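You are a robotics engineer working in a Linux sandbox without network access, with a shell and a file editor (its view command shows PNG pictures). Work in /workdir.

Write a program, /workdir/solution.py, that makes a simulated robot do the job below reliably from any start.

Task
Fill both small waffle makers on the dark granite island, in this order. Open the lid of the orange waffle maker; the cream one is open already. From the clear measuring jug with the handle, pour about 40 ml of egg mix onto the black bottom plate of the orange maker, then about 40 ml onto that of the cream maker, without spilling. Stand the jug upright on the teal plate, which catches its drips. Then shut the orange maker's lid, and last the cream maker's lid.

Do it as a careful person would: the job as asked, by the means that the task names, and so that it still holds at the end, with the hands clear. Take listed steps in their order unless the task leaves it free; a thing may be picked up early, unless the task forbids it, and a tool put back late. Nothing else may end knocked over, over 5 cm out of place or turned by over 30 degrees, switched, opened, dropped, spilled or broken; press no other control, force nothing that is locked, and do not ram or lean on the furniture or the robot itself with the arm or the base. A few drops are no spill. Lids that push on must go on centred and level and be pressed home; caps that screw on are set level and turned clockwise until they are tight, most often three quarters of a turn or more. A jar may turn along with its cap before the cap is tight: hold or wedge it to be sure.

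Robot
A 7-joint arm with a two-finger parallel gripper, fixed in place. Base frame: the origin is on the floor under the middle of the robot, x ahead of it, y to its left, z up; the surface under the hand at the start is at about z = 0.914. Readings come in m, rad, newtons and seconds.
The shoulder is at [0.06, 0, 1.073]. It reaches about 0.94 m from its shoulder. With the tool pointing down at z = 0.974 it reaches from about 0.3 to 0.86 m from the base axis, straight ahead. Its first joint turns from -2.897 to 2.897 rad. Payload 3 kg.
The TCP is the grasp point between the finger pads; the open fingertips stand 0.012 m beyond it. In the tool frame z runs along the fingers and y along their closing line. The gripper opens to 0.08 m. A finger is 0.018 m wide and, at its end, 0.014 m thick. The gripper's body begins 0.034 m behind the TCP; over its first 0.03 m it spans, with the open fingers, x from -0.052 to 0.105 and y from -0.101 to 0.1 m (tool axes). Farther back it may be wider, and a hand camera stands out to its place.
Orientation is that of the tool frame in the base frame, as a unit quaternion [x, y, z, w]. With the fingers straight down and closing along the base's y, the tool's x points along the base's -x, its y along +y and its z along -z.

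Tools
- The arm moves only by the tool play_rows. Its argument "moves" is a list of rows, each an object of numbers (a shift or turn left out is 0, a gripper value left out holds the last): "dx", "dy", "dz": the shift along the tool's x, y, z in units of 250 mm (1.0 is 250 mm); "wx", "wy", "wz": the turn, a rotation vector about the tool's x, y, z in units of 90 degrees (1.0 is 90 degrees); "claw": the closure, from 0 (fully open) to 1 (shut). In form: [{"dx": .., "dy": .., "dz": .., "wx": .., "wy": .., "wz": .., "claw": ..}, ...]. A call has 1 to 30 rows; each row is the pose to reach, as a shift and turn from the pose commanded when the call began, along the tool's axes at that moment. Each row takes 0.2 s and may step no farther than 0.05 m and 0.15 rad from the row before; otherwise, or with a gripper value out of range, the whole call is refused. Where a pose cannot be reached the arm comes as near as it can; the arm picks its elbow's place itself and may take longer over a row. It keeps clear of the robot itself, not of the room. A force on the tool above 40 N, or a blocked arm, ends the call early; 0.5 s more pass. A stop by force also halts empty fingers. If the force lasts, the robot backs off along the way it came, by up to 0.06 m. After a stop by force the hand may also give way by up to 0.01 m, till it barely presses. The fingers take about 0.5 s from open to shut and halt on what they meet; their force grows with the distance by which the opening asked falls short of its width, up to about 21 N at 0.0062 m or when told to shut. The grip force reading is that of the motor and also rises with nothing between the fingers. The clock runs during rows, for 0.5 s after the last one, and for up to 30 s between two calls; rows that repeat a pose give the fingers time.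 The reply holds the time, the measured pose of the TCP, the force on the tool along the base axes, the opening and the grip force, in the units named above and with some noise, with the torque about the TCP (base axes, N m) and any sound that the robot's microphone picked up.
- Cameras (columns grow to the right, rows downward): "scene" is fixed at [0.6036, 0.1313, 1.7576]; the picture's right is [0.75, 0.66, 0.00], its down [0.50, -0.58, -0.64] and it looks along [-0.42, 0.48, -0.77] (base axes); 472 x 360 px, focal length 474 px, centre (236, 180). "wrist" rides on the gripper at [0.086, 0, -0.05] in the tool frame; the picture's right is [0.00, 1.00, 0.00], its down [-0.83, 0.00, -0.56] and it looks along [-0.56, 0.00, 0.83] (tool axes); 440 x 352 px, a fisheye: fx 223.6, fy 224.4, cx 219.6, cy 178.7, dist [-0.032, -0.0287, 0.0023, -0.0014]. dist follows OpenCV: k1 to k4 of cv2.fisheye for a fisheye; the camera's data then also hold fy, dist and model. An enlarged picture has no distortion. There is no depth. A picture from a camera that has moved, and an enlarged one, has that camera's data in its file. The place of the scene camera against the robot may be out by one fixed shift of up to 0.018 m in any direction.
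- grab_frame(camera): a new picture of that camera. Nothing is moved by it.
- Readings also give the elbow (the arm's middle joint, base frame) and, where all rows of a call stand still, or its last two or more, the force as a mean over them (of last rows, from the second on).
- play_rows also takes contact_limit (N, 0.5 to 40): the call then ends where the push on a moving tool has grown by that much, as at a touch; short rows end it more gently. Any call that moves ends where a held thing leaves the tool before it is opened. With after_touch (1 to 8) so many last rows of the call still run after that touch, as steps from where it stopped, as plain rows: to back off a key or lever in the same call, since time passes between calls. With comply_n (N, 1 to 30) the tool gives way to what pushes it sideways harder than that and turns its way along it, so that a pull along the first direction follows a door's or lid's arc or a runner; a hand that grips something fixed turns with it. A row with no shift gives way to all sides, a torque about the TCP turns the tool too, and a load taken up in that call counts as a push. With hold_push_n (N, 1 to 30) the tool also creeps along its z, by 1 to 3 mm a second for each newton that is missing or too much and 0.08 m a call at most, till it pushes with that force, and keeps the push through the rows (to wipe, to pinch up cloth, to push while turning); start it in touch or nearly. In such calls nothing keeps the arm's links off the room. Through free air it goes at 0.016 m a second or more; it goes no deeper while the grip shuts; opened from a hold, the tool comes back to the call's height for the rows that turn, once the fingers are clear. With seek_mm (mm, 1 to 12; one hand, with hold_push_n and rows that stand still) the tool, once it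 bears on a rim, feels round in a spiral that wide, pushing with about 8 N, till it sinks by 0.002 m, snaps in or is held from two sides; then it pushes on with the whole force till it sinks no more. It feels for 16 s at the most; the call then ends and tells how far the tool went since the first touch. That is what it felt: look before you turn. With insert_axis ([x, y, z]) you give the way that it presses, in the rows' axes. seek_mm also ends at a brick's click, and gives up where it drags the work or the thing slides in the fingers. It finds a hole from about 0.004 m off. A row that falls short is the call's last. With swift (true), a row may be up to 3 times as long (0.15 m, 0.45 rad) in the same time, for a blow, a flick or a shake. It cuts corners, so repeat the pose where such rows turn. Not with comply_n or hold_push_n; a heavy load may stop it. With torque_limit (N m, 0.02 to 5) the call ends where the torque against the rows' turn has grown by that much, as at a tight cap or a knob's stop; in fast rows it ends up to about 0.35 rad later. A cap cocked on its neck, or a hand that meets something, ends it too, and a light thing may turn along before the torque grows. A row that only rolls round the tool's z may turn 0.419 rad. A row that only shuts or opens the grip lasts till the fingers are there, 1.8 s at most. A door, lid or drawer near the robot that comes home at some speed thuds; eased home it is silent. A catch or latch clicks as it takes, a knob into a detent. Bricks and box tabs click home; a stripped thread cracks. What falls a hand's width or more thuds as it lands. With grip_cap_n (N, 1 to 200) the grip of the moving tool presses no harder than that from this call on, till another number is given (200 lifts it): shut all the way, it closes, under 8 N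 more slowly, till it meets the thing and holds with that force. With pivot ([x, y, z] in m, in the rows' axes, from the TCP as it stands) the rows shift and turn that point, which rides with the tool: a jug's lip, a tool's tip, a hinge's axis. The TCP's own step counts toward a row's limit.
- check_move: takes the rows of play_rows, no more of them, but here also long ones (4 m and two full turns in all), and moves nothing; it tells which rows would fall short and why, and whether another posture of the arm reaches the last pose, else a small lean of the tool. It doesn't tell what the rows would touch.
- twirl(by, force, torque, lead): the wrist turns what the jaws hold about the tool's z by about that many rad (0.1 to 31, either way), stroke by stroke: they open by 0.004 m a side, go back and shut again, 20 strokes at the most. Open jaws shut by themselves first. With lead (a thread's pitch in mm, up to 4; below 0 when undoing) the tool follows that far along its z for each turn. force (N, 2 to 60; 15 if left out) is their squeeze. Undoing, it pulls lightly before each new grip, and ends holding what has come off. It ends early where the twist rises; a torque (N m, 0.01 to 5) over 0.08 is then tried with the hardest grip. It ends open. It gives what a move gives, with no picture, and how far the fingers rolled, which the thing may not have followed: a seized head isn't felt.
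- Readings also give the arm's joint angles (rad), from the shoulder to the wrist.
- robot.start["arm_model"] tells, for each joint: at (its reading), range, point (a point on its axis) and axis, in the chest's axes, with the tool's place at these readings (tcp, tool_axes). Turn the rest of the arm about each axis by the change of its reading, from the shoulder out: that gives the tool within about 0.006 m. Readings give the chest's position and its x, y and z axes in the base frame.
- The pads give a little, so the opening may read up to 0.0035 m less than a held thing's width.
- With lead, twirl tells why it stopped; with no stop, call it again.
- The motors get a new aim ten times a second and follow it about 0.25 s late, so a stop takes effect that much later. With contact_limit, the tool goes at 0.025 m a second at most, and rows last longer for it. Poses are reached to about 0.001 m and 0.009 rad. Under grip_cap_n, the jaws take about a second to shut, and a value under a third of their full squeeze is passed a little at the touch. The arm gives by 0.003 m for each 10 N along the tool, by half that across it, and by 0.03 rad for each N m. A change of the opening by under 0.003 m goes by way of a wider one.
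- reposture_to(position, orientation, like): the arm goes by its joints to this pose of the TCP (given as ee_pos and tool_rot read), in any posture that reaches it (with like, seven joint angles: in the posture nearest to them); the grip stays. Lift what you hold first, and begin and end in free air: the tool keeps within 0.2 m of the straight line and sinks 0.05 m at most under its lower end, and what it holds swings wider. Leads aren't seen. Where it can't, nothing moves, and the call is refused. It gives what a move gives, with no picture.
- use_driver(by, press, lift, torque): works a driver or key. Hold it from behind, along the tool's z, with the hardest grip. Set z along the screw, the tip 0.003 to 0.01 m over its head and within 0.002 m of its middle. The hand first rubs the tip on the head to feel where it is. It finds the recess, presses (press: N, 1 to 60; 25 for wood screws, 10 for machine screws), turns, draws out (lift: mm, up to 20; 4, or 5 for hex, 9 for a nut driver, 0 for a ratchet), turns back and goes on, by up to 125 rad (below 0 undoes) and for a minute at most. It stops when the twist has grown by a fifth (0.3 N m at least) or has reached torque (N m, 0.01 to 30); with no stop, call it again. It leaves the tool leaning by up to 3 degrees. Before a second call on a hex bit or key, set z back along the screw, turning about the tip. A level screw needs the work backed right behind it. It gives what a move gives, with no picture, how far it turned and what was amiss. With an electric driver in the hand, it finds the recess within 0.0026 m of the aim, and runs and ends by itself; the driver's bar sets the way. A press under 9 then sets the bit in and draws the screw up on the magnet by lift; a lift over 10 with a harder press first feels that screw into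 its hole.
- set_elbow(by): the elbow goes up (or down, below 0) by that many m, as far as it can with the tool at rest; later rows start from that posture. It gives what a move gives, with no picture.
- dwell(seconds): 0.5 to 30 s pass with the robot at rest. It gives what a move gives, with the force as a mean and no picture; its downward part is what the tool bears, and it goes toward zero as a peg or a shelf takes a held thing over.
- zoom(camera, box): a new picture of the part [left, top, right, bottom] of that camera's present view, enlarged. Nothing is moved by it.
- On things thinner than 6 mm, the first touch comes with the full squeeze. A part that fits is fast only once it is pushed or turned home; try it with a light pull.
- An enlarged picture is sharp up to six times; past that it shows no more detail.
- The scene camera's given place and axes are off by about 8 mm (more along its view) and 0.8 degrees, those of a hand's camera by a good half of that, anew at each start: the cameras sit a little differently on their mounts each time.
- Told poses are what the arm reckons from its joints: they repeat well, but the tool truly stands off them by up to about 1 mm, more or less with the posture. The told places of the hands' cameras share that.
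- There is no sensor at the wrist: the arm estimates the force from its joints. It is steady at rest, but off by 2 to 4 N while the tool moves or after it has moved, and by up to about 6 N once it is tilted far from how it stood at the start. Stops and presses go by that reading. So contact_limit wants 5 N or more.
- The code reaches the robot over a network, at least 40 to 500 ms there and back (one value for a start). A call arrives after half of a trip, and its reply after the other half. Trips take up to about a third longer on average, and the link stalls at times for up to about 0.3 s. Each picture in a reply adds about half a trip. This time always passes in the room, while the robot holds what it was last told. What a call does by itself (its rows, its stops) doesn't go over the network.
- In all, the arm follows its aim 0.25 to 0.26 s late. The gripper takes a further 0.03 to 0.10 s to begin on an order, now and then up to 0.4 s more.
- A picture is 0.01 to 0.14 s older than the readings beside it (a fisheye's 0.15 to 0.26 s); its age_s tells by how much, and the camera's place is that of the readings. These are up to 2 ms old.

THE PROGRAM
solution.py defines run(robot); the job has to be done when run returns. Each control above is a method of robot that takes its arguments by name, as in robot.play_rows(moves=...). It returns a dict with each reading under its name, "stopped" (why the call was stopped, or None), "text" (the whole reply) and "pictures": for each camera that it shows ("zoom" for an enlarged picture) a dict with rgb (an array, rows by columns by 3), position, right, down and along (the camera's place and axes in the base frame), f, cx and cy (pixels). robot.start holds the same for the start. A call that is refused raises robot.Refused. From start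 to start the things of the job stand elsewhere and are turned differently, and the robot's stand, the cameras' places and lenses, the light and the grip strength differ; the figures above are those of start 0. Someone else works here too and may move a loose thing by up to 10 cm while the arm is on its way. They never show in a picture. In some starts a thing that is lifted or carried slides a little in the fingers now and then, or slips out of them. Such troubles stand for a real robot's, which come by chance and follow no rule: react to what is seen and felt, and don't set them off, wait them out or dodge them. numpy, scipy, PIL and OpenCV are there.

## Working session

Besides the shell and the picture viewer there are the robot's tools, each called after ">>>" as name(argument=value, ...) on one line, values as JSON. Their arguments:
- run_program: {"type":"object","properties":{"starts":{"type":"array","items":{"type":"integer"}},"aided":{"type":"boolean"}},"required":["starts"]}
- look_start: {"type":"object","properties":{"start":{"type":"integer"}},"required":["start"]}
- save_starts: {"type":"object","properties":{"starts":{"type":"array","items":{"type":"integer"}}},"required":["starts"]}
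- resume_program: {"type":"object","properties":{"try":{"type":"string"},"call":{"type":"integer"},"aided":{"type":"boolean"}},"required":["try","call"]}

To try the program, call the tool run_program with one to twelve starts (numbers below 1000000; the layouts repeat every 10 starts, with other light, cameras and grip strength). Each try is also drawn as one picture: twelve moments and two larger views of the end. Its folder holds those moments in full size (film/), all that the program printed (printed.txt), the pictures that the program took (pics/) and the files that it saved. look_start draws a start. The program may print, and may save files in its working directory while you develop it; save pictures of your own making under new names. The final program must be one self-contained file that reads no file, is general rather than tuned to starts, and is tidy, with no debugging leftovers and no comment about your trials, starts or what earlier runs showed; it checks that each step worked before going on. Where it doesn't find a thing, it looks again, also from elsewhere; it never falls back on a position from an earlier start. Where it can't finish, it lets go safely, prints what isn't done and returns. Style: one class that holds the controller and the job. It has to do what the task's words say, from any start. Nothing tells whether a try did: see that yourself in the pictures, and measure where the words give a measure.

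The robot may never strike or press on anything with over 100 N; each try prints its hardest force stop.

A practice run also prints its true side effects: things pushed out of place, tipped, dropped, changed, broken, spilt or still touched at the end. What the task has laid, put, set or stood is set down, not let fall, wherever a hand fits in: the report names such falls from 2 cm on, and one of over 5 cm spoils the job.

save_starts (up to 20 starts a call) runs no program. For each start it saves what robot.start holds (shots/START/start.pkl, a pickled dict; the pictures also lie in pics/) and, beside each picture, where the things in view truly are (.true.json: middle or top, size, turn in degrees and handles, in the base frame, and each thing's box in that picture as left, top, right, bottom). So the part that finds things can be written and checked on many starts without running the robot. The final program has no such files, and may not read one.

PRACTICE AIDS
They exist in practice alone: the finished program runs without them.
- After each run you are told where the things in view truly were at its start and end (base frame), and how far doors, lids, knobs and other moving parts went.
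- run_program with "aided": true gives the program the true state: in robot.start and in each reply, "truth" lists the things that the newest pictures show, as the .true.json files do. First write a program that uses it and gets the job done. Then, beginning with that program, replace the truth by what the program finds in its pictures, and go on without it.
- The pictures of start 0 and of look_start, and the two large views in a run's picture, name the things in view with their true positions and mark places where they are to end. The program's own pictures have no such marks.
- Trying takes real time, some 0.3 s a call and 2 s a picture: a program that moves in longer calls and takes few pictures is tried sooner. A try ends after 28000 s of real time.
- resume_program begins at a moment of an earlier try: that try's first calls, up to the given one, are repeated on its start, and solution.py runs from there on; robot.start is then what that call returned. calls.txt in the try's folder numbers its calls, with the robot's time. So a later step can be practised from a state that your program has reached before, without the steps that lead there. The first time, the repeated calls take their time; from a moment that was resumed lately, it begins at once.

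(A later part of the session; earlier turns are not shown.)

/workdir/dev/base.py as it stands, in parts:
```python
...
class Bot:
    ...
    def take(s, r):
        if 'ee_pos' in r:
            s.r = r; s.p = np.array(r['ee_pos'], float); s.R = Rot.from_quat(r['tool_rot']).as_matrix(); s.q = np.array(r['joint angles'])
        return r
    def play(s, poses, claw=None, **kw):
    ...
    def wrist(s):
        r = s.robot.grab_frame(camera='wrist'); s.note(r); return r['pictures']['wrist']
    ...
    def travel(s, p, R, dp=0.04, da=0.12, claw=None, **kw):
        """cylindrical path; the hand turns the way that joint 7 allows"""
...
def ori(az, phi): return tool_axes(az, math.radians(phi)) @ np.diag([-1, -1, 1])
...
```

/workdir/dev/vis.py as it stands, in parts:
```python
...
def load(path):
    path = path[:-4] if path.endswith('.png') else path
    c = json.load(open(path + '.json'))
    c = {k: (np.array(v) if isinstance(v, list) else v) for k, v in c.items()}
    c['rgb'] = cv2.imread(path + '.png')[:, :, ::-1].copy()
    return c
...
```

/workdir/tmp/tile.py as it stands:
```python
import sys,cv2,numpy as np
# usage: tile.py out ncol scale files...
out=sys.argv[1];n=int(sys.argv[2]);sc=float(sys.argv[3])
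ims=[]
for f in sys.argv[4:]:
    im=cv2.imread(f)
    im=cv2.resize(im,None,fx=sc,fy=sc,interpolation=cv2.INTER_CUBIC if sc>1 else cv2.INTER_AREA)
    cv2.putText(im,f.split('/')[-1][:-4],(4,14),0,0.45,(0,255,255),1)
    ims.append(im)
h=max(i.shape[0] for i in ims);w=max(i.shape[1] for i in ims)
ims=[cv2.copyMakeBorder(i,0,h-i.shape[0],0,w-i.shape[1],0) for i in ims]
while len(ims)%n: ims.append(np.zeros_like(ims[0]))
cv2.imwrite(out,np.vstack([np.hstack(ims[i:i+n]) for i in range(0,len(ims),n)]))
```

>>> run_program(starts=[0,1,2,3,4,5,6,7,8,9], aided=true)

```text
start 0: the program ran to its end; ended at 25 s after 25 calls; force stops 0; side effects: none; picture: runs/009_start0/film.png
truly, at the start (base frame, m): orange waffle maker lid middle [0.475, 0.513, 0.981], turned to -0.0 degrees (shut 0.0, open 102.0); measuring jug middle [0.09, 0.441, 0.986], turned 162.0 degrees; orange waffle maker middle [0.481, 0.522, 0.942], turned -126.0 degrees; cream waffle maker middle [0.371, 0.595, 0.943], turned -120.0 degrees; side plate middle [0.22, 0.795, 0.924], turned 180.0 degrees; cream waffle maker lid middle [0.417, 0.676, 1.035], turned to 102.0 degrees (shut 0.0, open 102.0); blender cup middle [-0.122, 0.542, 1.195], turned -176.0 degrees; blender lid middle [-0.122, 0.542, 1.107], turned -176.0 degrees; pulse key middle [-0.079, 0.432, 1.016], slid to -0.0 (shut 0.0, open 0.002); blend key middle [-0.114, 0.43, 1.016], slid to -0.0 (shut 0.0, open 0.002); power key middle [-0.15, 0.427, 1.016], slid to -0.0 (shut 0.0, open 0.002)
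truly, at the end (base frame, m): orange waffle maker lid middle [0.475, 0.513, 0.981], turned to -0.0 degrees (shut 0.0, open 102.0); measuring jug middle [0.09, 0.441, 0.986], turned 162.0 degrees; orange waffle maker middle [0.481, 0.522, 0.942], turned -126.0 degrees; cream waffle maker middle [0.371, 0.595, 0.943], turned -120.0 degrees; side plate middle [0.22, 0.795, 0.924], turned 180.0 degrees; cream waffle maker lid middle [0.417, 0.676, 1.035], turned to 102.0 degrees (shut 0.0, open 102.0); green pinch bowl middle [0.25, 0.525, 0.935], turned -180.0 degrees; blender cup middle [-0.122, 0.542, 1.195], turned -176.0 degrees; white pinch bowl middle [0.247, 0.628, 0.935], turned 180.0 degrees; pulse key middle [-0.079, 0.432, 1.016], slid to -0.0 (shut 0.0, open 0.002); square white bowl middle [0.08, 0.635, 0.945], turned -172.0 degrees; blend key middle [-0.114, 0.43, 1.016], slid to -0.0 (shut 0.0, open 0.002); blender base middle [-0.125, 0.521, 1.02], turned -176.0 degrees; power key middle [-0.15, 0.427, 1.016], slid to -0.0 (shut 0.0, open 0.002)
truly, parts that move: orange waffle maker lid turns from 0 (shut) to 102 (open) degrees: -0 at the start, -0 to -0 on the way, -0 at the end; cream waffle maker lid turns from 0 (shut) to 102 (open) degrees: 102 at the start, 102 to 102 on the way, 102 at the end; pulse key slides from 0 (shut) to 2 (open) mm: -0 at the start, -0 to -0 on the way, -0 at the end; blend key slides from 0 (shut) to 2 (open) mm: -0 at the start, -0 to -0 on the way, -0 at the end; power key slides from 0 (shut) to 2 (open) mm: -0 at the start, -0 to -0 on the way, -0 at the end
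  travel: off by 0.0743 0.179 q [ 1.061  0.644 -0.007  0.457  0.026  2.112  0.255] ['out of reach, approached as far as the arm can: row 10 (row 10: the arm is stretched; short by 0.036 m and 0.087 rad)']

start 1: the program ran to its end; ended at 21 s after 25 calls; force stops 0; side effects: none; picture: runs/009_start1/film.png
truly, at the start (base frame, m): orange waffle maker lid middle [0.698, 0.027, 0.981], turned to -0.0 degrees (shut 0.0, open 102.0); measuring jug middle [0.393, 0.244, 0.986], turned 135.0 degrees; orange waffle maker middle [0.71, 0.029, 0.942], turned -171.0 degrees; cream waffle maker middle [0.683, 0.159, 0.943], turned -165.0 degrees; side plate middle [0.769, 0.436, 0.924], turned 50.0 degrees; cream waffle maker lid middle [0.773, 0.183, 1.035], turned to 102.0 degrees (shut 0.0, open 102.0); green pinch bowl middle [0.548, 0.195, 0.935], turned 135.0 degrees
truly, at the end (base frame, m): orange waffle maker lid middle [0.698, 0.027, 0.981], turned to -0.0 degrees (shut 0.0, open 102.0); measuring jug middle [0.393, 0.244, 0.986], turned 135.0 degrees; orange waffle maker middle [0.71, 0.029, 0.942], turned -171.0 degrees; cream waffle maker middle [0.683, 0.159, 0.943], turned -165.0 degrees; side plate middle [0.769, 0.436, 0.924], turned 50.0 degrees; cream waffle maker lid middle [0.773, 0.183, 1.035], turned to 102.0 degrees (shut 0.0, open 102.0); green pinch bowl middle [0.548, 0.195, 0.935], turned 135.0 degrees; white pinch bowl middle [0.619, 0.269, 0.935], turned 135.0 degrees; blender cup middle [0.297, 0.47, 1.195], turned 139.0 degrees; square white bowl middle [0.506, 0.392, 0.945], turned 143.0 degrees
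truly, parts that move: orange waffle maker lid turns from 0 (shut) to 102 (open) degrees: -0 at the start, -0 to -0 on the way, -0 at the end; cream waffle maker lid turns from 0 (shut) to 102 (open) degrees: 102 at the start, 102 to 102 on the way, 102 at the end
  travel: off by 0.0316 0.016 q [ 0.103  0.635  0.093  0.485 -0.059  2.101  0.019] ['out of reach, approached as far as the arm can: row 8 (row 8: the arm is stretched; short by 0.032 m and 0.017 rad)']

start 2: the program ran to its end; ended at 28 s after 25 calls; force stops 0; side effects: none; picture: runs/009_start2/film.png
truly, at the start (base frame, m): orange waffle maker lid middle [0.424, 0.463, 0.981], turned to -0.0 degrees (shut 0.0, open 102.0); measuring jug middle [0.055, 0.4, 0.986], turned 180.0 degrees; orange waffle maker middle [0.431, 0.472, 0.942], turned -126.0 degrees; cream waffle maker middle [0.32, 0.545, 0.943], turned -120.0 degrees; side plate middle [0.195, 0.84, 0.924], turned 96.0 degrees; cream waffle maker lid middle [0.367, 0.626, 1.035], turned to 102.0 degrees (shut 0.0, open 102.0); blender cup middle [-0.172, 0.492, 1.195], turned -176.0 degrees; blender lid middle [-0.172, 0.492, 1.107], turned -176.0 degrees; pulse key middle [-0.129, 0.382, 1.016], slid to -0.0 (shut 0.0, open 0.002); blend key middle [-0.165, 0.38, 1.016], slid to -0.0 (shut 0.0, open 0.002); blender base middle [-0.175, 0.471, 1.02], turned -176.0 degrees; power key middle [-0.201, 0.377, 1.016], slid to -0.0 (shut 0.0, open 0.002); square white bowl middle [0.03, 0.585, 0.945], turned -172.0 degrees; green pinch bowl middle [0.2, 0.475, 0.935], turned -180.0 degrees; white pinch bowl middle [0.197, 0.578, 0.935], turned 180.0 degrees; fork middle [0.04, 0.758, 0.925], turned -92.0 degrees
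truly, at the end (base frame, m): orange waffle maker lid middle [0.424, 0.463, 0.981], turned to -0.0 degrees (shut 0.0, open 102.0); measuring jug middle [0.055, 0.4, 0.986], turned 180.0 degrees; orange waffle maker middle [0.431, 0.472, 0.942], turned -126.0 degrees; cream waffle maker middle [0.32, 0.545, 0.943], turned -120.0 degrees; side plate middle [0.195, 0.84, 0.924], turned 96.0 degrees; cream waffle maker lid middle [0.367, 0.626, 1.035], turned to 102.0 degrees (shut 0.0, open 102.0); green pinch bowl middle [0.2, 0.475, 0.935], turned -180.0 degrees; white pinch bowl middle [0.197, 0.578, 0.935], turned 180.0 degrees; blender cup middle [-0.172, 0.492, 1.195], turned -176.0 degrees; square white bowl middle [0.03, 0.585, 0.945], turned -172.0 degrees; pulse key middle [-0.129, 0.382, 1.016], slid to -0.0 (shut 0.0, open 0.002); blender lid middle [-0.172, 0.492, 1.107], turned -176.0 degrees; blend key middle [-0.165, 0.38, 1.016], slid to -0.0 (shut 0.0, open 0.002); blender base middle [-0.175, 0.471, 1.02], turned -176.0 degrees
truly, parts that move: orange waffle maker lid turns from 0 (shut) to 102 (open) degrees: -0 at the start, -0 to -0 on the way, -0 at the end; cream waffle maker lid turns from 0 (shut) to 102 (open) degrees: 102 at the start, 102 to 102 on the way, 102 at the end; pulse key slides from 0 (shut) to 2 (open) mm: -0 at the start, -0 to -0 on the way, -0 at the end; blend key slides from 0 (shut) to 2 (open) mm: -0 at the start, -0 to -0 on the way, -0 at the end; power key slides from 0 (shut) to 2 (open) mm: -0 at the start, -0 to -0 on the way, -0 at the end
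  travel: off by 0.0643 0.149 q [ 2.037 -0.342 -0.208  1.768 -0.358  1.733 -1.511] ["out of reach, approached as far as the arm can: row 7 (row 7: the arm would meet the robot's body; short by 0.032 m and 0.07 rad)"]

start 3: the program ran to its end; ended at 27 s after 25 calls; force stops 0; side effects: none; picture: runs/009_start3/film.png
truly, at the start (base frame, m): orange waffle maker lid middle [0.424, 0.513, 0.981], turned to -0.0 degrees (shut 0.0, open 102.0); measuring jug middle [0.055, 0.45, 0.986], turned 180.0 degrees; orange waffle maker middle [0.431, 0.522, 0.942], turned -126.0 degrees; cream waffle maker middle [0.32, 0.595, 0.943], turned -120.0 degrees; side plate middle [0.215, 0.858, 0.924], turned -178.0 degrees; cream waffle maker lid middle [0.367, 0.676, 1.035], turned to 102.0 degrees (shut 0.0, open 102.0)
truly, at the end (base frame, m): orange waffle maker lid middle [0.424, 0.513, 0.981], turned to -0.0 degrees (shut 0.0, open 102.0); measuring jug middle [0.055, 0.45, 0.986], turned 180.0 degrees; orange waffle maker middle [0.431, 0.522, 0.942], turned -126.0 degrees; cream waffle maker middle [0.32, 0.595, 0.943], turned -120.0 degrees; side plate middle [0.215, 0.858, 0.924], turned -178.0 degrees; cream waffle maker lid middle [0.367, 0.676, 1.035], turned to 102.0 degrees (shut 0.0, open 102.0); green pinch bowl middle [0.2, 0.525, 0.935], turned -180.0 degrees; white pinch bowl middle [0.197, 0.628, 0.935], turned 180.0 degrees; blender cup middle [-0.172, 0.542, 1.195], turned -176.0 degrees; square white bowl middle [0.03, 0.635, 0.945], turned -172.0 degrees; blender base middle [-0.175, 0.521, 1.02], turned -176.0 degrees
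truly, parts that move: orange waffle maker lid turns from 0 (shut) to 102 (open) degrees: -0 at the start, -0 to -0 on the way, -0 at the end; cream waffle maker lid turns from 0 (shut) to 102 (open) degrees: 102 at the start, 102 to 102 on the way, 102 at the end
  travel: off by 0.0375 0.208 q [ 0.983  0.63   0.138  0.48  -0.07   2.101  0.215] ['out of reach, approached as far as the arm can: row 8 (row 8: the arm is stretched; short by 0.016 m and 0.087 rad)']
  travel: off by 0.0114 0.028 q [ 2.306 -0.241 -0.384  1.649 -0.351  1.791 -1.309] ["out of reach, approached as far as the arm can: row 8 (row 8: the arm would meet the robot's body; short by 0.011 m and 0.035 rad)"]

start 4: the program ran to its end; ended at 33 s after 25 calls; force stops 0; side effects: none; picture: runs/009_start4/film.png
truly, at the start (base frame, m): orange waffle maker lid middle [0.474, 0.413, 0.981], turned to -0.0 degrees (shut 0.0, open 102.0); measuring jug middle [0.081, 0.334, 0.986], turned 179.0 degrees; orange waffle maker middle [0.481, 0.422, 0.942], turned -126.0 degrees; cream waffle maker middle [0.37, 0.495, 0.943], turned -120.0 degrees; side plate middle [0.22, 0.695, 0.924], turned 180.0 degrees; cream waffle maker lid middle [0.417, 0.576, 1.035], turned to 102.0 degrees (shut 0.0, open 102.0); blender cup middle [-0.122, 0.442, 1.195], turned -176.0 degrees; green pinch bowl middle [0.25, 0.425, 0.935], turned -180.0 degrees; white pinch bowl middle [0.247, 0.528, 0.935], turned 180.0 degrees; blender lid middle [-0.122, 0.442, 1.107], turned -176.0 degrees
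truly, at the end (base frame, m): orange waffle maker lid middle [0.474, 0.413, 0.981], turned to -0.0 degrees (shut 0.0, open 102.0); measuring jug middle [0.081, 0.334, 0.986], turned 179.0 degrees; orange waffle maker middle [0.481, 0.422, 0.942], turned -126.0 degrees; cream waffle maker middle [0.37, 0.495, 0.943], turned -120.0 degrees; side plate middle [0.22, 0.695, 0.924], turned 180.0 degrees; cream waffle maker lid middle [0.417, 0.576, 1.035], turned to 102.0 degrees (shut 0.0, open 102.0); green pinch bowl middle [0.25, 0.425, 0.935], turned -180.0 degrees; blender cup middle [-0.122, 0.442, 1.195], turned -176.0 degrees; pulse key middle [-0.079, 0.332, 1.016], slid to -0.0 (shut 0.0, open 0.002); white pinch bowl middle [0.247, 0.528, 0.935], turned 180.0 degrees; square white bowl middle [0.08, 0.535, 0.945], turned -172.0 degrees; power key middle [-0.15, 0.327, 1.016], slid to -0.0 (shut 0.0, open 0.002); blender base middle [-0.125, 0.421, 1.02], turned -176.0 degrees
truly, parts that move: orange waffle maker lid turns from 0 (shut) to 102 (open) degrees: -0 at the start, -0 to -0 on the way, -0 at the end; cream waffle maker lid turns from 0 (shut) to 102 (open) degrees: 102 at the start, 102 to 102 on the way, 102 at the end; pulse key slides from 0 (shut) to 2 (open) mm: -0 at the start, -0 to -0 on the way, -0 at the end; power key slides from 0 (shut) to 2 (open) mm: -0 at the start, -0 to -0 on the way, -0 at the end
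  travel: off by 0.0514 0.108 q [ 2.665 -0.644 -0.541  1.88  -0.593  1.951 -1.134] ["out of reach, approached as far as the arm can: row 8 (row 8: the arm would meet the robot's body; short by 0.021 m and 0.035 rad)"]

start 5: the program ran to its end; ended at 28 s after 25 calls; force stops 0; side effects: none; picture: runs/009_start5/film.png
truly, at the start (base frame, m): orange waffle maker lid middle [0.474, 0.413, 0.981], turned to -0.0 degrees (shut 0.0, open 102.0); measuring jug middle [0.09, 0.327, 0.986], turned 165.0 degrees; orange waffle maker middle [0.481, 0.422, 0.942], turned -126.0 degrees; cream waffle maker middle [0.37, 0.495, 0.943], turned -120.0 degrees; side plate middle [0.22, 0.695, 0.924], turned -180.0 degrees; cream waffle maker lid middle [0.417, 0.576, 1.035], turned to 102.0 degrees (shut 0.0, open 102.0)
truly, at the end (base frame, m): orange waffle maker lid middle [0.474, 0.413, 0.981], turned to -0.0 degrees (shut 0.0, open 102.0); measuring jug middle [0.09, 0.327, 0.986], turned 165.0 degrees; orange waffle maker middle [0.481, 0.422, 0.942], turned -126.0 degrees; cream waffle maker middle [0.37, 0.495, 0.943], turned -120.0 degrees; side plate middle [0.22, 0.695, 0.924], turned -180.0 degrees; cream waffle maker lid middle [0.417, 0.576, 1.035], turned to 102.0 degrees (shut 0.0, open 102.0); green pinch bowl middle [0.25, 0.425, 0.935], turned -180.0 degrees; blender cup middle [-0.122, 0.442, 1.195], turned -176.0 degrees; white pinch bowl middle [0.247, 0.528, 0.935], turned 180.0 degrees; square white bowl middle [0.08, 0.535, 0.945], turned -172.0 degrees; blender base middle [-0.125, 0.421, 1.02], turned -176.0 degrees
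truly, parts that move: orange waffle maker lid turns from 0 (shut) to 102 (open) degrees: -0 at the start, -0 to -0 on the way, -0 at the end; cream waffle maker lid turns from 0 (shut) to 102 (open) degrees: 102 at the start, 102 to 102 on the way, 102 at the end; pulse key slides from 0 (shut) to 2 (open) mm: -0 at the start, -0 to -0 on the way, -0 at the end
  travel: off by 0.0394 0.088 q [ 2.754 -0.696 -0.564  1.883 -0.616  2.005 -1.028] ["out of reach, approached as far as the arm can: row 8 (row 8: the arm would meet the robot's body; short by 0.01 m and 0.017 rad)"]

start 6: the program crashed; ended at 7 s after 12 calls; force stops 0; side effects: none; picture: runs/009_start6/film.png
truly, at the start (base frame, m): orange waffle maker lid middle [0.425, 0.513, 0.981], turned to -0.0 degrees (shut 0.0, open 102.0); measuring jug middle [0.03, 0.433, 0.986], turned -98.0 degrees; orange waffle maker middle [0.431, 0.522, 0.942], turned -126.0 degrees; cream waffle maker middle [0.321, 0.595, 0.943], turned -120.0 degrees; side plate middle [0.17, 0.795, 0.924], turned 180.0 degrees; cream waffle maker lid middle [0.367, 0.676, 1.035], turned to 102.0 degrees (shut 0.0, open 102.0); blender cup middle [-0.172, 0.542, 1.195], turned -176.0 degrees; blender lid middle [-0.172, 0.542, 1.107], turned -176.0 degrees; pulse key middle [-0.129, 0.432, 1.016], slid to -0.0 (shut 0.0, open 0.002); blend key middle [-0.164, 0.43, 1.016], slid to -0.0 (shut 0.0, open 0.002); power key middle [-0.2, 0.427, 1.016], slid to -0.0 (shut 0.0, open 0.002); blender base middle [-0.175, 0.521, 1.02], turned -176.0 degrees; square white bowl middle [0.03, 0.635, 0.945], turned -172.0 degrees; green pinch bowl middle [0.2, 0.525, 0.935], turned -180.0 degrees
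truly, at the end (base frame, m): orange waffle maker lid middle [0.425, 0.513, 0.981], turned to -0.0 degrees (shut 0.0, open 102.0); measuring jug middle [0.03, 0.433, 0.986], turned -98.0 degrees; orange waffle maker middle [0.431, 0.522, 0.942], turned -126.0 degrees; cream waffle maker middle [0.321, 0.595, 0.943], turned -120.0 degrees; side plate middle [0.17, 0.795, 0.924], turned 180.0 degrees; cream waffle maker lid middle [0.367, 0.676, 1.035], turned to 102.0 degrees (shut 0.0, open 102.0); blender cup middle [-0.172, 0.542, 1.195], turned -176.0 degrees; blender lid middle [-0.172, 0.542, 1.107], turned -176.0 degrees; pulse key middle [-0.129, 0.432, 1.016], slid to -0.0 (shut 0.0, open 0.002); blend key middle [-0.164, 0.43, 1.016], slid to -0.0 (shut 0.0, open 0.002); power key middle [-0.2, 0.427, 1.016], slid to -0.0 (shut 0.0, open 0.002); blender base middle [-0.175, 0.521, 1.02], turned -176.0 degrees; square white bowl middle [0.03, 0.635, 0.945], turned -172.0 degrees; green pinch bowl middle [0.2, 0.525, 0.935], turned -180.0 degrees
truly, parts that move: orange waffle maker lid turns from 0 (shut) to 102 (open) degrees: -0 at the start, -0 to -0 on the way, -0 at the end; cream waffle maker lid turns from 0 (shut) to 102 (open) degrees: 102 at the start, 102 to 102 on the way, 102 at the end; pulse key slides from 0 (shut) to 2 (open) mm: -0 at the start, -0 to -0 on the way, -0 at the end; blend key slides from 0 (shut) to 2 (open) mm: -0 at the start, -0 to -0 on the way, -0 at the end; power key slides from 0 (shut) to 2 (open) mm: -0 at the start, -0 to -0 on the way, -0 at the end
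  go: off by 0.1289 0.002 q [ 1.847 -0.405  0.106  2.077  0.042  1.468  1.941] ["out of reach, approached as far as the arm can: row 1 (row 1: the arm would meet the robot's body; short by 0.03 m and 0.0 rad)"]
  travel: off by 0.5308 1.059 q [ 1.847 -0.405  0.106  2.077  0.042  1.468  1.941] ["out of reach, approached as far as the arm can: row 1 (row 1: the arm would meet the robot's body; short by 0.028 m and 0.07 rad)"]
  travel: off by 0.5134 2.529 q [ 1.847 -0.405  0.106  2.077  0.042  1.468  1.941] ["out of reach, approached as far as the arm can: row 1 (row 1: the arm would meet the robot's body; short by 0.021 m and 0.122 rad)"]
Traceback (most recent call last):
  File "solution.py", line 135, in run
    above(C + 0.03 * f, b.arm_az(C) - 0.5, 1.28, 20)
    ~~~~~^^^^^^^^^^^^^^^^^^^^^^^^^^^^^^^^^^^^^^^^^^^
  File "solution.py", line 124, in above
    b.travel(eye - R @ CAM_P, R)
    ~~~~~~~~^^^^^^^^^^^^^^^^^^^^
  File "solution.py", line 110, in travel
    r = s.play(poses[k:k + chunk], claw, **kw)
  File "solution.py", line 48, in play
    r = s.take(s.robot.play_rows(moves=rows, **kw))
               ~~~~~~~~~~~~~~~~~^^^^^^^^^^^^^^^^^^
Refused: row 1 steps farther than a row can; nothing moved

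start 7: the program ran to its end; ended at 27 s after 25 calls; force stops 0; side effects: none; picture: runs/009_start7/film.png
truly, at the start (base frame, m): orange waffle maker lid middle [0.627, 0.027, 0.981], turned to -0.0 degrees (shut 0.0, open 102.0); measuring jug middle [0.322, 0.244, 0.986], turned 135.0 degrees; orange waffle maker middle [0.639, 0.029, 0.942], turned -171.0 degrees; cream waffle maker middle [0.612, 0.159, 0.943], turned -165.0 degrees; side plate middle [0.724, 0.46, 0.924], turned 132.0 degrees; cream waffle maker lid middle [0.702, 0.183, 1.035], turned to 102.0 degrees (shut 0.0, open 102.0)
truly, at the end (base frame, m): orange waffle maker lid middle [0.627, 0.027, 0.981], turned to -0.0 degrees (shut 0.0, open 102.0); measuring jug middle [0.322, 0.244, 0.986], turned 135.0 degrees; orange waffle maker middle [0.639, 0.029, 0.942], turned -171.0 degrees; cream waffle maker middle [0.612, 0.159, 0.943], turned -165.0 degrees; side plate middle [0.724, 0.46, 0.924], turned 132.0 degrees; cream waffle maker lid middle [0.702, 0.183, 1.035], turned to 102.0 degrees (shut 0.0, open 102.0); green pinch bowl middle [0.477, 0.195, 0.935], turned 135.0 degrees; white pinch bowl middle [0.548, 0.269, 0.935], turned 135.0 degrees; blender cup middle [0.226, 0.47, 1.195], turned 139.0 degrees; square white bowl middle [0.435, 0.392, 0.945], turned 143.0 degrees; blender base middle [0.209, 0.456, 1.02], turned 139.0 degrees
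truly, parts that move: orange waffle maker lid turns from 0 (shut) to 102 (open) degrees: -0 at the start, -0 to -0 on the way, -0 at the end; cream waffle maker lid turns from 0 (shut) to 102 (open) degrees: 102 at the start, 102 to 102 on the way, 102 at the end; pulse key slides from 0 (shut) to 2 (open) mm: -0 at the start, -0 to -0 on the way, -0 at the end

start 8: the program ran to its end; ended at 23 s after 25 calls; force stops 0; side effects: none; picture: runs/009_start8/film.png
truly, at the start (base frame, m): orange waffle maker lid middle [0.425, 0.463, 0.981], turned to -0.0 degrees (shut 0.0, open 102.0); measuring jug middle [0.055, 0.38, 0.986], turned -5.0 degrees; orange waffle maker middle [0.431, 0.472, 0.942], turned -126.0 degrees; cream waffle maker middle [0.321, 0.545, 0.943], turned -120.0 degrees; side plate middle [0.17, 0.745, 0.924], turned 180.0 degrees; cream waffle maker lid middle [0.367, 0.626, 1.035], turned to 102.0 degrees (shut 0.0, open 102.0); blender cup middle [-0.172, 0.492, 1.195], turned -176.0 degrees; blender lid middle [-0.172, 0.492, 1.107], turned -176.0 degrees; pulse key middle [-0.129, 0.382, 1.016], slid to -0.0 (shut 0.0, open 0.002); blend key middle [-0.164, 0.38, 1.016], slid to -0.0 (shut 0.0, open 0.002); power key middle [-0.2, 0.377, 1.016], slid to -0.0 (shut 0.0, open 0.002); blender base middle [-0.175, 0.471, 1.02], turned -176.0 degrees; green pinch bowl middle [0.2, 0.475, 0.935], turned -180.0 degrees; square white bowl middle [0.03, 0.585, 0.945], turned -172.0 degrees
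truly, at the end (base frame, m): orange waffle maker lid middle [0.425, 0.463, 0.981], turned to -0.0 degrees (shut 0.0, open 102.0); measuring jug middle [0.055, 0.38, 0.986], turned -5.0 degrees; orange waffle maker middle [0.431, 0.472, 0.942], turned -126.0 degrees; cream waffle maker middle [0.321, 0.545, 0.943], turned -120.0 degrees; side plate middle [0.17, 0.745, 0.924], turned 180.0 degrees; cream waffle maker lid middle [0.367, 0.626, 1.035], turned to 102.0 degrees (shut 0.0, open 102.0); green pinch bowl middle [0.2, 0.475, 0.935], turned -180.0 degrees; white pinch bowl middle [0.197, 0.578, 0.935], turned 180.0 degrees; blender cup middle [-0.172, 0.492, 1.195], turned -176.0 degrees; square white bowl middle [0.03, 0.585, 0.945], turned -172.0 degrees
truly, parts that move: orange waffle maker lid turns from 0 (shut) to 102 (open) degrees: -0 at the start, -0 to -0 on the way, -0 at the end; cream waffle maker lid turns from 0 (shut) to 102 (open) degrees: 102 at the start, 102 to 102 on the way, 102 at the end; pulse key slides from 0 (shut) to 2 (open) mm: -0 at the start, -0 to -0 on the way, -0 at the end; blend key slides from 0 (shut) to 2 (open) mm: -0 at the start, -0 to -0 on the way, -0 at the end; power key slides from 0 (shut) to 2 (open) mm: -0 at the start, -0 to -0 on the way, -0 at the end
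  travel: off by 0.0594 0.138 q [ 2.66  -0.499 -0.595  1.791 -0.552  1.855 -1.29 ] ["out of reach, approached as far as the arm can: row 8 (row 8: the arm would meet the robot's body; short by 0.03 m and 0.07 rad)"]

start 9: the program ran to its end; ended at 27 s after 25 calls; force stops 0; side effects: none; picture: runs/009_start9/film.png
truly, at the start (base frame, m): orange waffle maker lid middle [0.474, 0.413, 0.981], turned to -0.0 degrees (shut 0.0, open 102.0); measuring jug middle [0.097, 0.361, 0.986], turned 0.0 degrees; orange waffle maker middle [0.481, 0.422, 0.942], turned -126.0 degrees; cream waffle maker middle [0.37, 0.495, 0.943], turned -120.0 degrees; side plate middle [0.22, 0.695, 0.924], turned -180.0 degrees; cream waffle maker lid middle [0.417, 0.576, 1.035], turned to 102.0 degrees (shut 0.0, open 102.0); green pinch bowl middle [0.25, 0.425, 0.935], turned -180.0 degrees
truly, at the end (base frame, m): orange waffle maker lid middle [0.474, 0.413, 0.981], turned to -0.0 degrees (shut 0.0, open 102.0); measuring jug middle [0.097, 0.361, 0.986], turned 0.0 degrees; orange waffle maker middle [0.481, 0.422, 0.942], turned -126.0 degrees; cream waffle maker middle [0.37, 0.495, 0.943], turned -120.0 degrees; side plate middle [0.22, 0.695, 0.924], turned -180.0 degrees; cream waffle maker lid middle [0.417, 0.576, 1.035], turned to 102.0 degrees (shut 0.0, open 102.0); green pinch bowl middle [0.25, 0.425, 0.935], turned -180.0 degrees; white pinch bowl middle [0.247, 0.528, 0.935], turned 180.0 degrees; blender cup middle [-0.122, 0.442, 1.195], turned -176.0 degrees; square white bowl middle [0.08, 0.535, 0.945], turned -172.0 degrees; blender lid middle [-0.122, 0.442, 1.107], turned -176.0 degrees; blender base middle [-0.125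, 0.421, 1.02], turned -176.0 degrees
truly, parts that move: orange waffle maker lid turns from 0 (shut) to 102 (open) degrees: -0 at the start, -0 to -0 on the way, -0 at the end; cream waffle maker lid turns from 0 (shut) to 102 (open) degrees: 102 at the start, 102 to 102 on the way, 102 at the end; pulse key slides from 0 (shut) to 2 (open) mm: -0 at the start, -0 to -0 on the way, -0 at the end; blend key slides from 0 (shut) to 2 (open) mm: -0 at the start, -0 to -0 on the way, -0 at the end
  travel: off by 0.0089 0.025 q [ 2.848 -0.665 -0.628  1.836 -0.611  2.018 -0.925] ["out of reach, approached as far as the arm can: row 8 (row 8: the arm would meet the robot's body; short by 0.009 m and 0.017 rad)"]
```

```bash
cd /workdir
cat > dev/e7.py <<'E'
def run(robot):
    b = Bot(robot)
    b.travel([0.55, 0.0, 1.35], ori(math.pi, 0))
    for p, az, ph in (([0.55, 0.0, 1.35], 165, 80), ([0.45, 0.25, 1.35], 185, 80), ([0.45, -0.1, 1.35], 150, 80)):
        r = robot.reposture_to(position=p, orientation=Rot.from_matrix(ori(math.radians(az + 180), -ph + 10)).as_quat().tolist()); b.take(r)
        print(b.q, b.p)
        b.wrist()
E
cat dev/base.py dev/e7.py > solution.py
```

```text
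(no output)
```

>>> run_program(starts=[11])

```text
start 11: the program crashed; ended at 1 s after 2 calls; force stops 0; side effects: none; picture: runs/010_start11/film.png
truly, at the start (base frame, m): orange waffle maker lid middle [0.698, 0.027, 0.981], turned to -0.0 degrees (shut 0.0, open 102.0); measuring jug middle [0.393, 0.244, 0.986], turned 135.0 degrees; orange waffle maker middle [0.71, 0.029, 0.942], turned -171.0 degrees; cream waffle maker middle [0.683, 0.159, 0.943], turned -165.0 degrees; side plate middle [0.769, 0.436, 0.924], turned 50.0 degrees; cream waffle maker lid middle [0.773, 0.183, 1.035], turned to 102.0 degrees (shut 0.0, open 102.0); green pinch bowl middle [0.548, 0.195, 0.935], turned 135.0 degrees
truly, at the end (base frame, m): orange waffle maker lid middle [0.698, 0.027, 0.981], turned to -0.0 degrees (shut 0.0, open 102.0); measuring jug middle [0.393, 0.244, 0.986], turned 135.0 degrees; orange waffle maker middle [0.71, 0.029, 0.942], turned -171.0 degrees; cream waffle maker middle [0.683, 0.159, 0.943], turned -165.0 degrees; side plate middle [0.769, 0.436, 0.924], turned 50.0 degrees; cream waffle maker lid middle [0.773, 0.183, 1.035], turned to 102.0 degrees (shut 0.0, open 102.0)
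truly, parts that move: orange waffle maker lid turns from 0 (shut) to 102 (open) degrees: -0 at the start, -0 to -0 on the way, -0 at the end; cream waffle maker lid turns from 0 (shut) to 102 (open) degrees: 102 at the start, 102 to 102 on the way, 102 at the end
Traceback (most recent call last):
  File "solution.py", line 122, in run
    r = robot.reposture_to(position=p, orientation=Rot.from_matrix(ori(math.radians(az + 180), -ph + 10)).as_quat().tolist()); b.take(r)
Refused: it found no way there; nothing moved
```

```bash
cd /workdir; cat > dev/e7.py <<'E'
def run(robot):
    b = Bot(robot)
    for p, az in (([0.42, 0.0, 1.35], -15), ([0.38, 0.2, 1.35], 5), ([0.35, -0.2, 1.35], -45)):
        b.travel(p, ori(math.radians(az), -65))
        b.play([(b.p, b.R)] * 2)
        print(b.q, b.p)
        b.wrist()
E
cat dev/base.py dev/e7.py > solution.py
```

```text
(no output)
```

>>> run_program(starts=[11], aided=true)

```text
start 11: the program ran to its end; ended at 17 s after 10 calls; force stops 0; side effects: none; picture: runs/011_start11/film.png
truly, at the start (base frame, m): orange waffle maker lid middle [0.698, 0.027, 0.981], turned to -0.0 degrees (shut 0.0, open 102.0); measuring jug middle [0.393, 0.244, 0.986], turned 135.0 degrees; orange waffle maker middle [0.71, 0.029, 0.942], turned -171.0 degrees; cream waffle maker middle [0.683, 0.159, 0.943], turned -165.0 degrees; side plate middle [0.769, 0.436, 0.924], turned 50.0 degrees; cream waffle maker lid middle [0.773, 0.183, 1.035], turned to 102.0 degrees (shut 0.0, open 102.0); green pinch bowl middle [0.548, 0.195, 0.935], turned 135.0 degrees
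truly, at the end (base frame, m): orange waffle maker lid middle [0.698, 0.027, 0.981], turned to -0.0 degrees (shut 0.0, open 102.0); measuring jug middle [0.393, 0.244, 0.986], turned 135.0 degrees; orange waffle maker middle [0.71, 0.029, 0.942], turned -171.0 degrees; cream waffle maker middle [0.683, 0.159, 0.943], turned -165.0 degrees; side plate middle [0.769, 0.436, 0.924], turned 50.0 degrees; cream waffle maker lid middle [0.773, 0.183, 1.035], turned to 102.0 degrees (shut 0.0, open 102.0)
truly, parts that move: orange waffle maker lid turns from 0 (shut) to 102 (open) degrees: -0 at the start, -0 to -0 on the way, -0 at the end; cream waffle maker lid turns from 0 (shut) to 102 (open) degrees: 102 at the start, 102 to 102 on the way, 102 at the end; pulse key slides from 0 (shut) to 2 (open) mm: -0 at the start, -0 to -0 on the way, -0 at the end; blend key slides from 0 (shut) to 2 (open) mm: -0 at the start, -0 to -0 on the way, -0 at the end; power key slides from 0 (shut) to 2 (open) mm: -0 at the start, -0 to -0 on the way, -0 at the end
[ 0.513  0.257 -0.791  1.194  0.311  2.896 -3.002] [ 0.4205 -0.0001  1.3506]
[ 0.881  0.234 -0.675  1.23   0.616  2.827 -2.627] [0.3804 0.201  1.349 ]
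[ 0.089  0.272 -0.953  1.211  0.164  2.897 -3.215] [ 0.3503 -0.2     1.3503]
```

```bash
cd /workdir; python3 tmp/tile.py tmp/a.png 3 1.4 $(ls runs/011_start11/pics/*wrist.png | tail -n 3)
```

```text
(no output)
```

View /workdir/tmp/a.png

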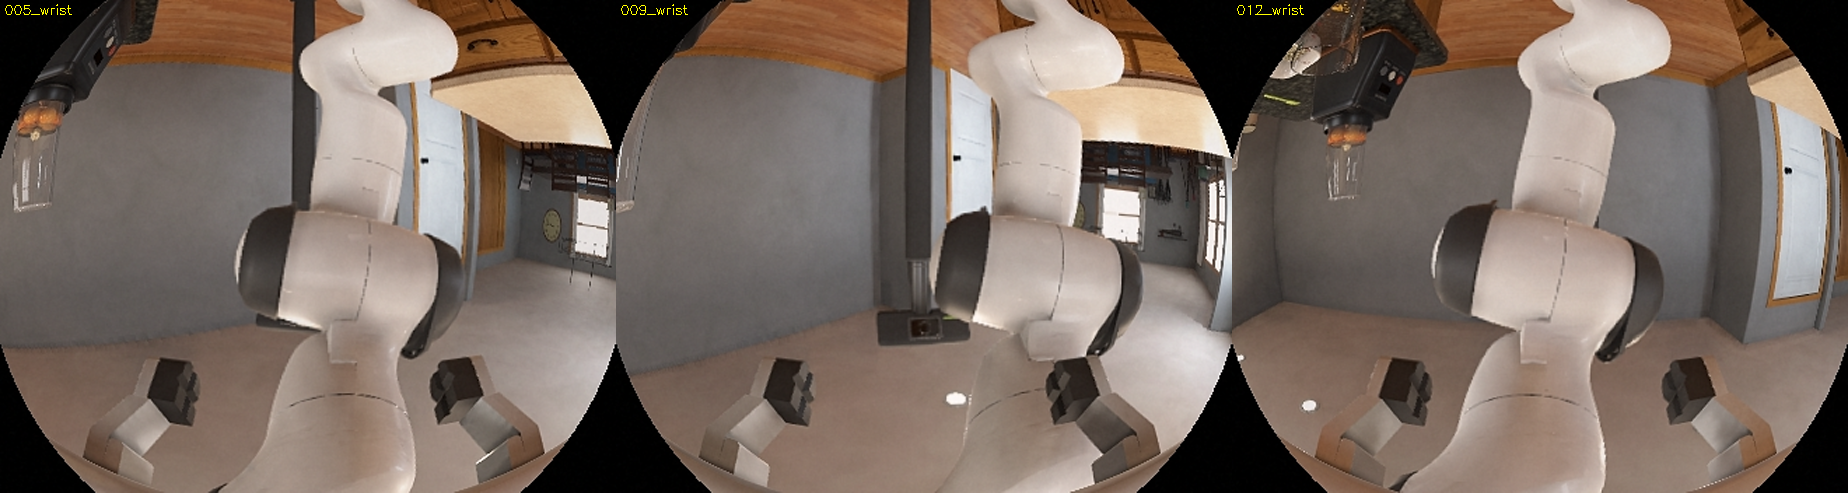

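```bash
cd /workdir; cat >> dev/vis.py <<'E'
def ray(c, u):
    x = (u[0] - c['cx']) / c['f']; y = (u[1] - c['cy']) / c.get('fy', c['f'])
    if 'dist' in c:
        x, y = cv2.fisheye.undistortPoints(np.array([[[x, y]]]), np.eye(3), c['dist'])[0, 0]
    d = x * c['right'] + y * c['down'] + c['along']
    return d / np.linalg.norm(d)
def tri(obs):
    A = np.zeros((3, 3)); b = np.zeros(3)
    for c, u in obs:
        d = ray(c, u); M = np.eye(3) - np.outer(d, d); A += M; b += M @ c['position']
    return np.linalg.solve(A, b)
E
python3 - <<'E'
import sys; sys.path.insert(0,'dev')
from vis import *
a=load('runs/011_start11/pics/005_wrist'); b=load('runs/011_start11/pics/009_wrist'); s5=load('shots/5/pics/000_scene'); s4=load('shots/4/pics/000_scene')
print('head left', tri([(a,(183,229)),(b,(187,232))]))
print('head', tri([(s5,(440,250)),(b,(221,234))]))
for c,u in ((s4,(72,232)),(load('shots/6/pics/000_wrist'),(131,66)),(load('shots/2/pics/000_wrist'),(104,45))):
    d=ray(c,u); print(c['position']+d*(0.74-c['position'][2])/d[2])
d=ray(b,(187,232)); print(b['position']+d*(-0.1-b['position'][0])/d[0]);d=ray(b,(253,232)); print(b['position']+d*(-0.1-b['position'][0])/d[0])
d=ray(b,(220,220)); print(b['position']+d*(-0.1-b['position'][0])/d[0]);d=ray(b,(220,246)); print(b['position']+d*(-0.1-b['position'][0])/d[0])
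E
ls runs/009_start0/pics/*.png | tr '\n' ' '; python3 tmp/tile.py tmp/a.png 5 0.9 $(ls runs/009_start0/pics/*.png | tail -n 13)
```

```text
head left [-0.0754  0.2464  1.5346]
head [-0.1145  0.1807  1.5222]
[-0.2167  0.1749  0.74  ]
[-0.1656  0.1759  0.74  ]
[-0.1592  0.1899  0.74  ]
[-0.1     0.2483  1.5307]
[-0.1     0.0662  1.5377]
[-0.1     0.1586  1.4978]
[-0.1     0.1586  1.576 ]
runs/009_start0/pics/000_scene.png runs/009_start0/pics/000_wrist.png runs/009_start0/pics/004_wrist.png runs/009_start0/pics/006_zoom.png runs/009_start0/pics/007_zoom.png runs/009_start0/pics/011_wrist.png runs/009_start0/pics/012_zoom.png runs/009_start0/pics/015_wrist.png runs/009_start0/pics/016_zoom.png runs/009_start0/pics/017_zoom.png runs/009_start0/pics/022_wrist.png runs/009_start0/pics/023_zoom.png runs/009_start0/pics/027_wrist.png runs/009_start0/pics/028_zoom.png runs/009_start0/pics/029_zoom.png 
```

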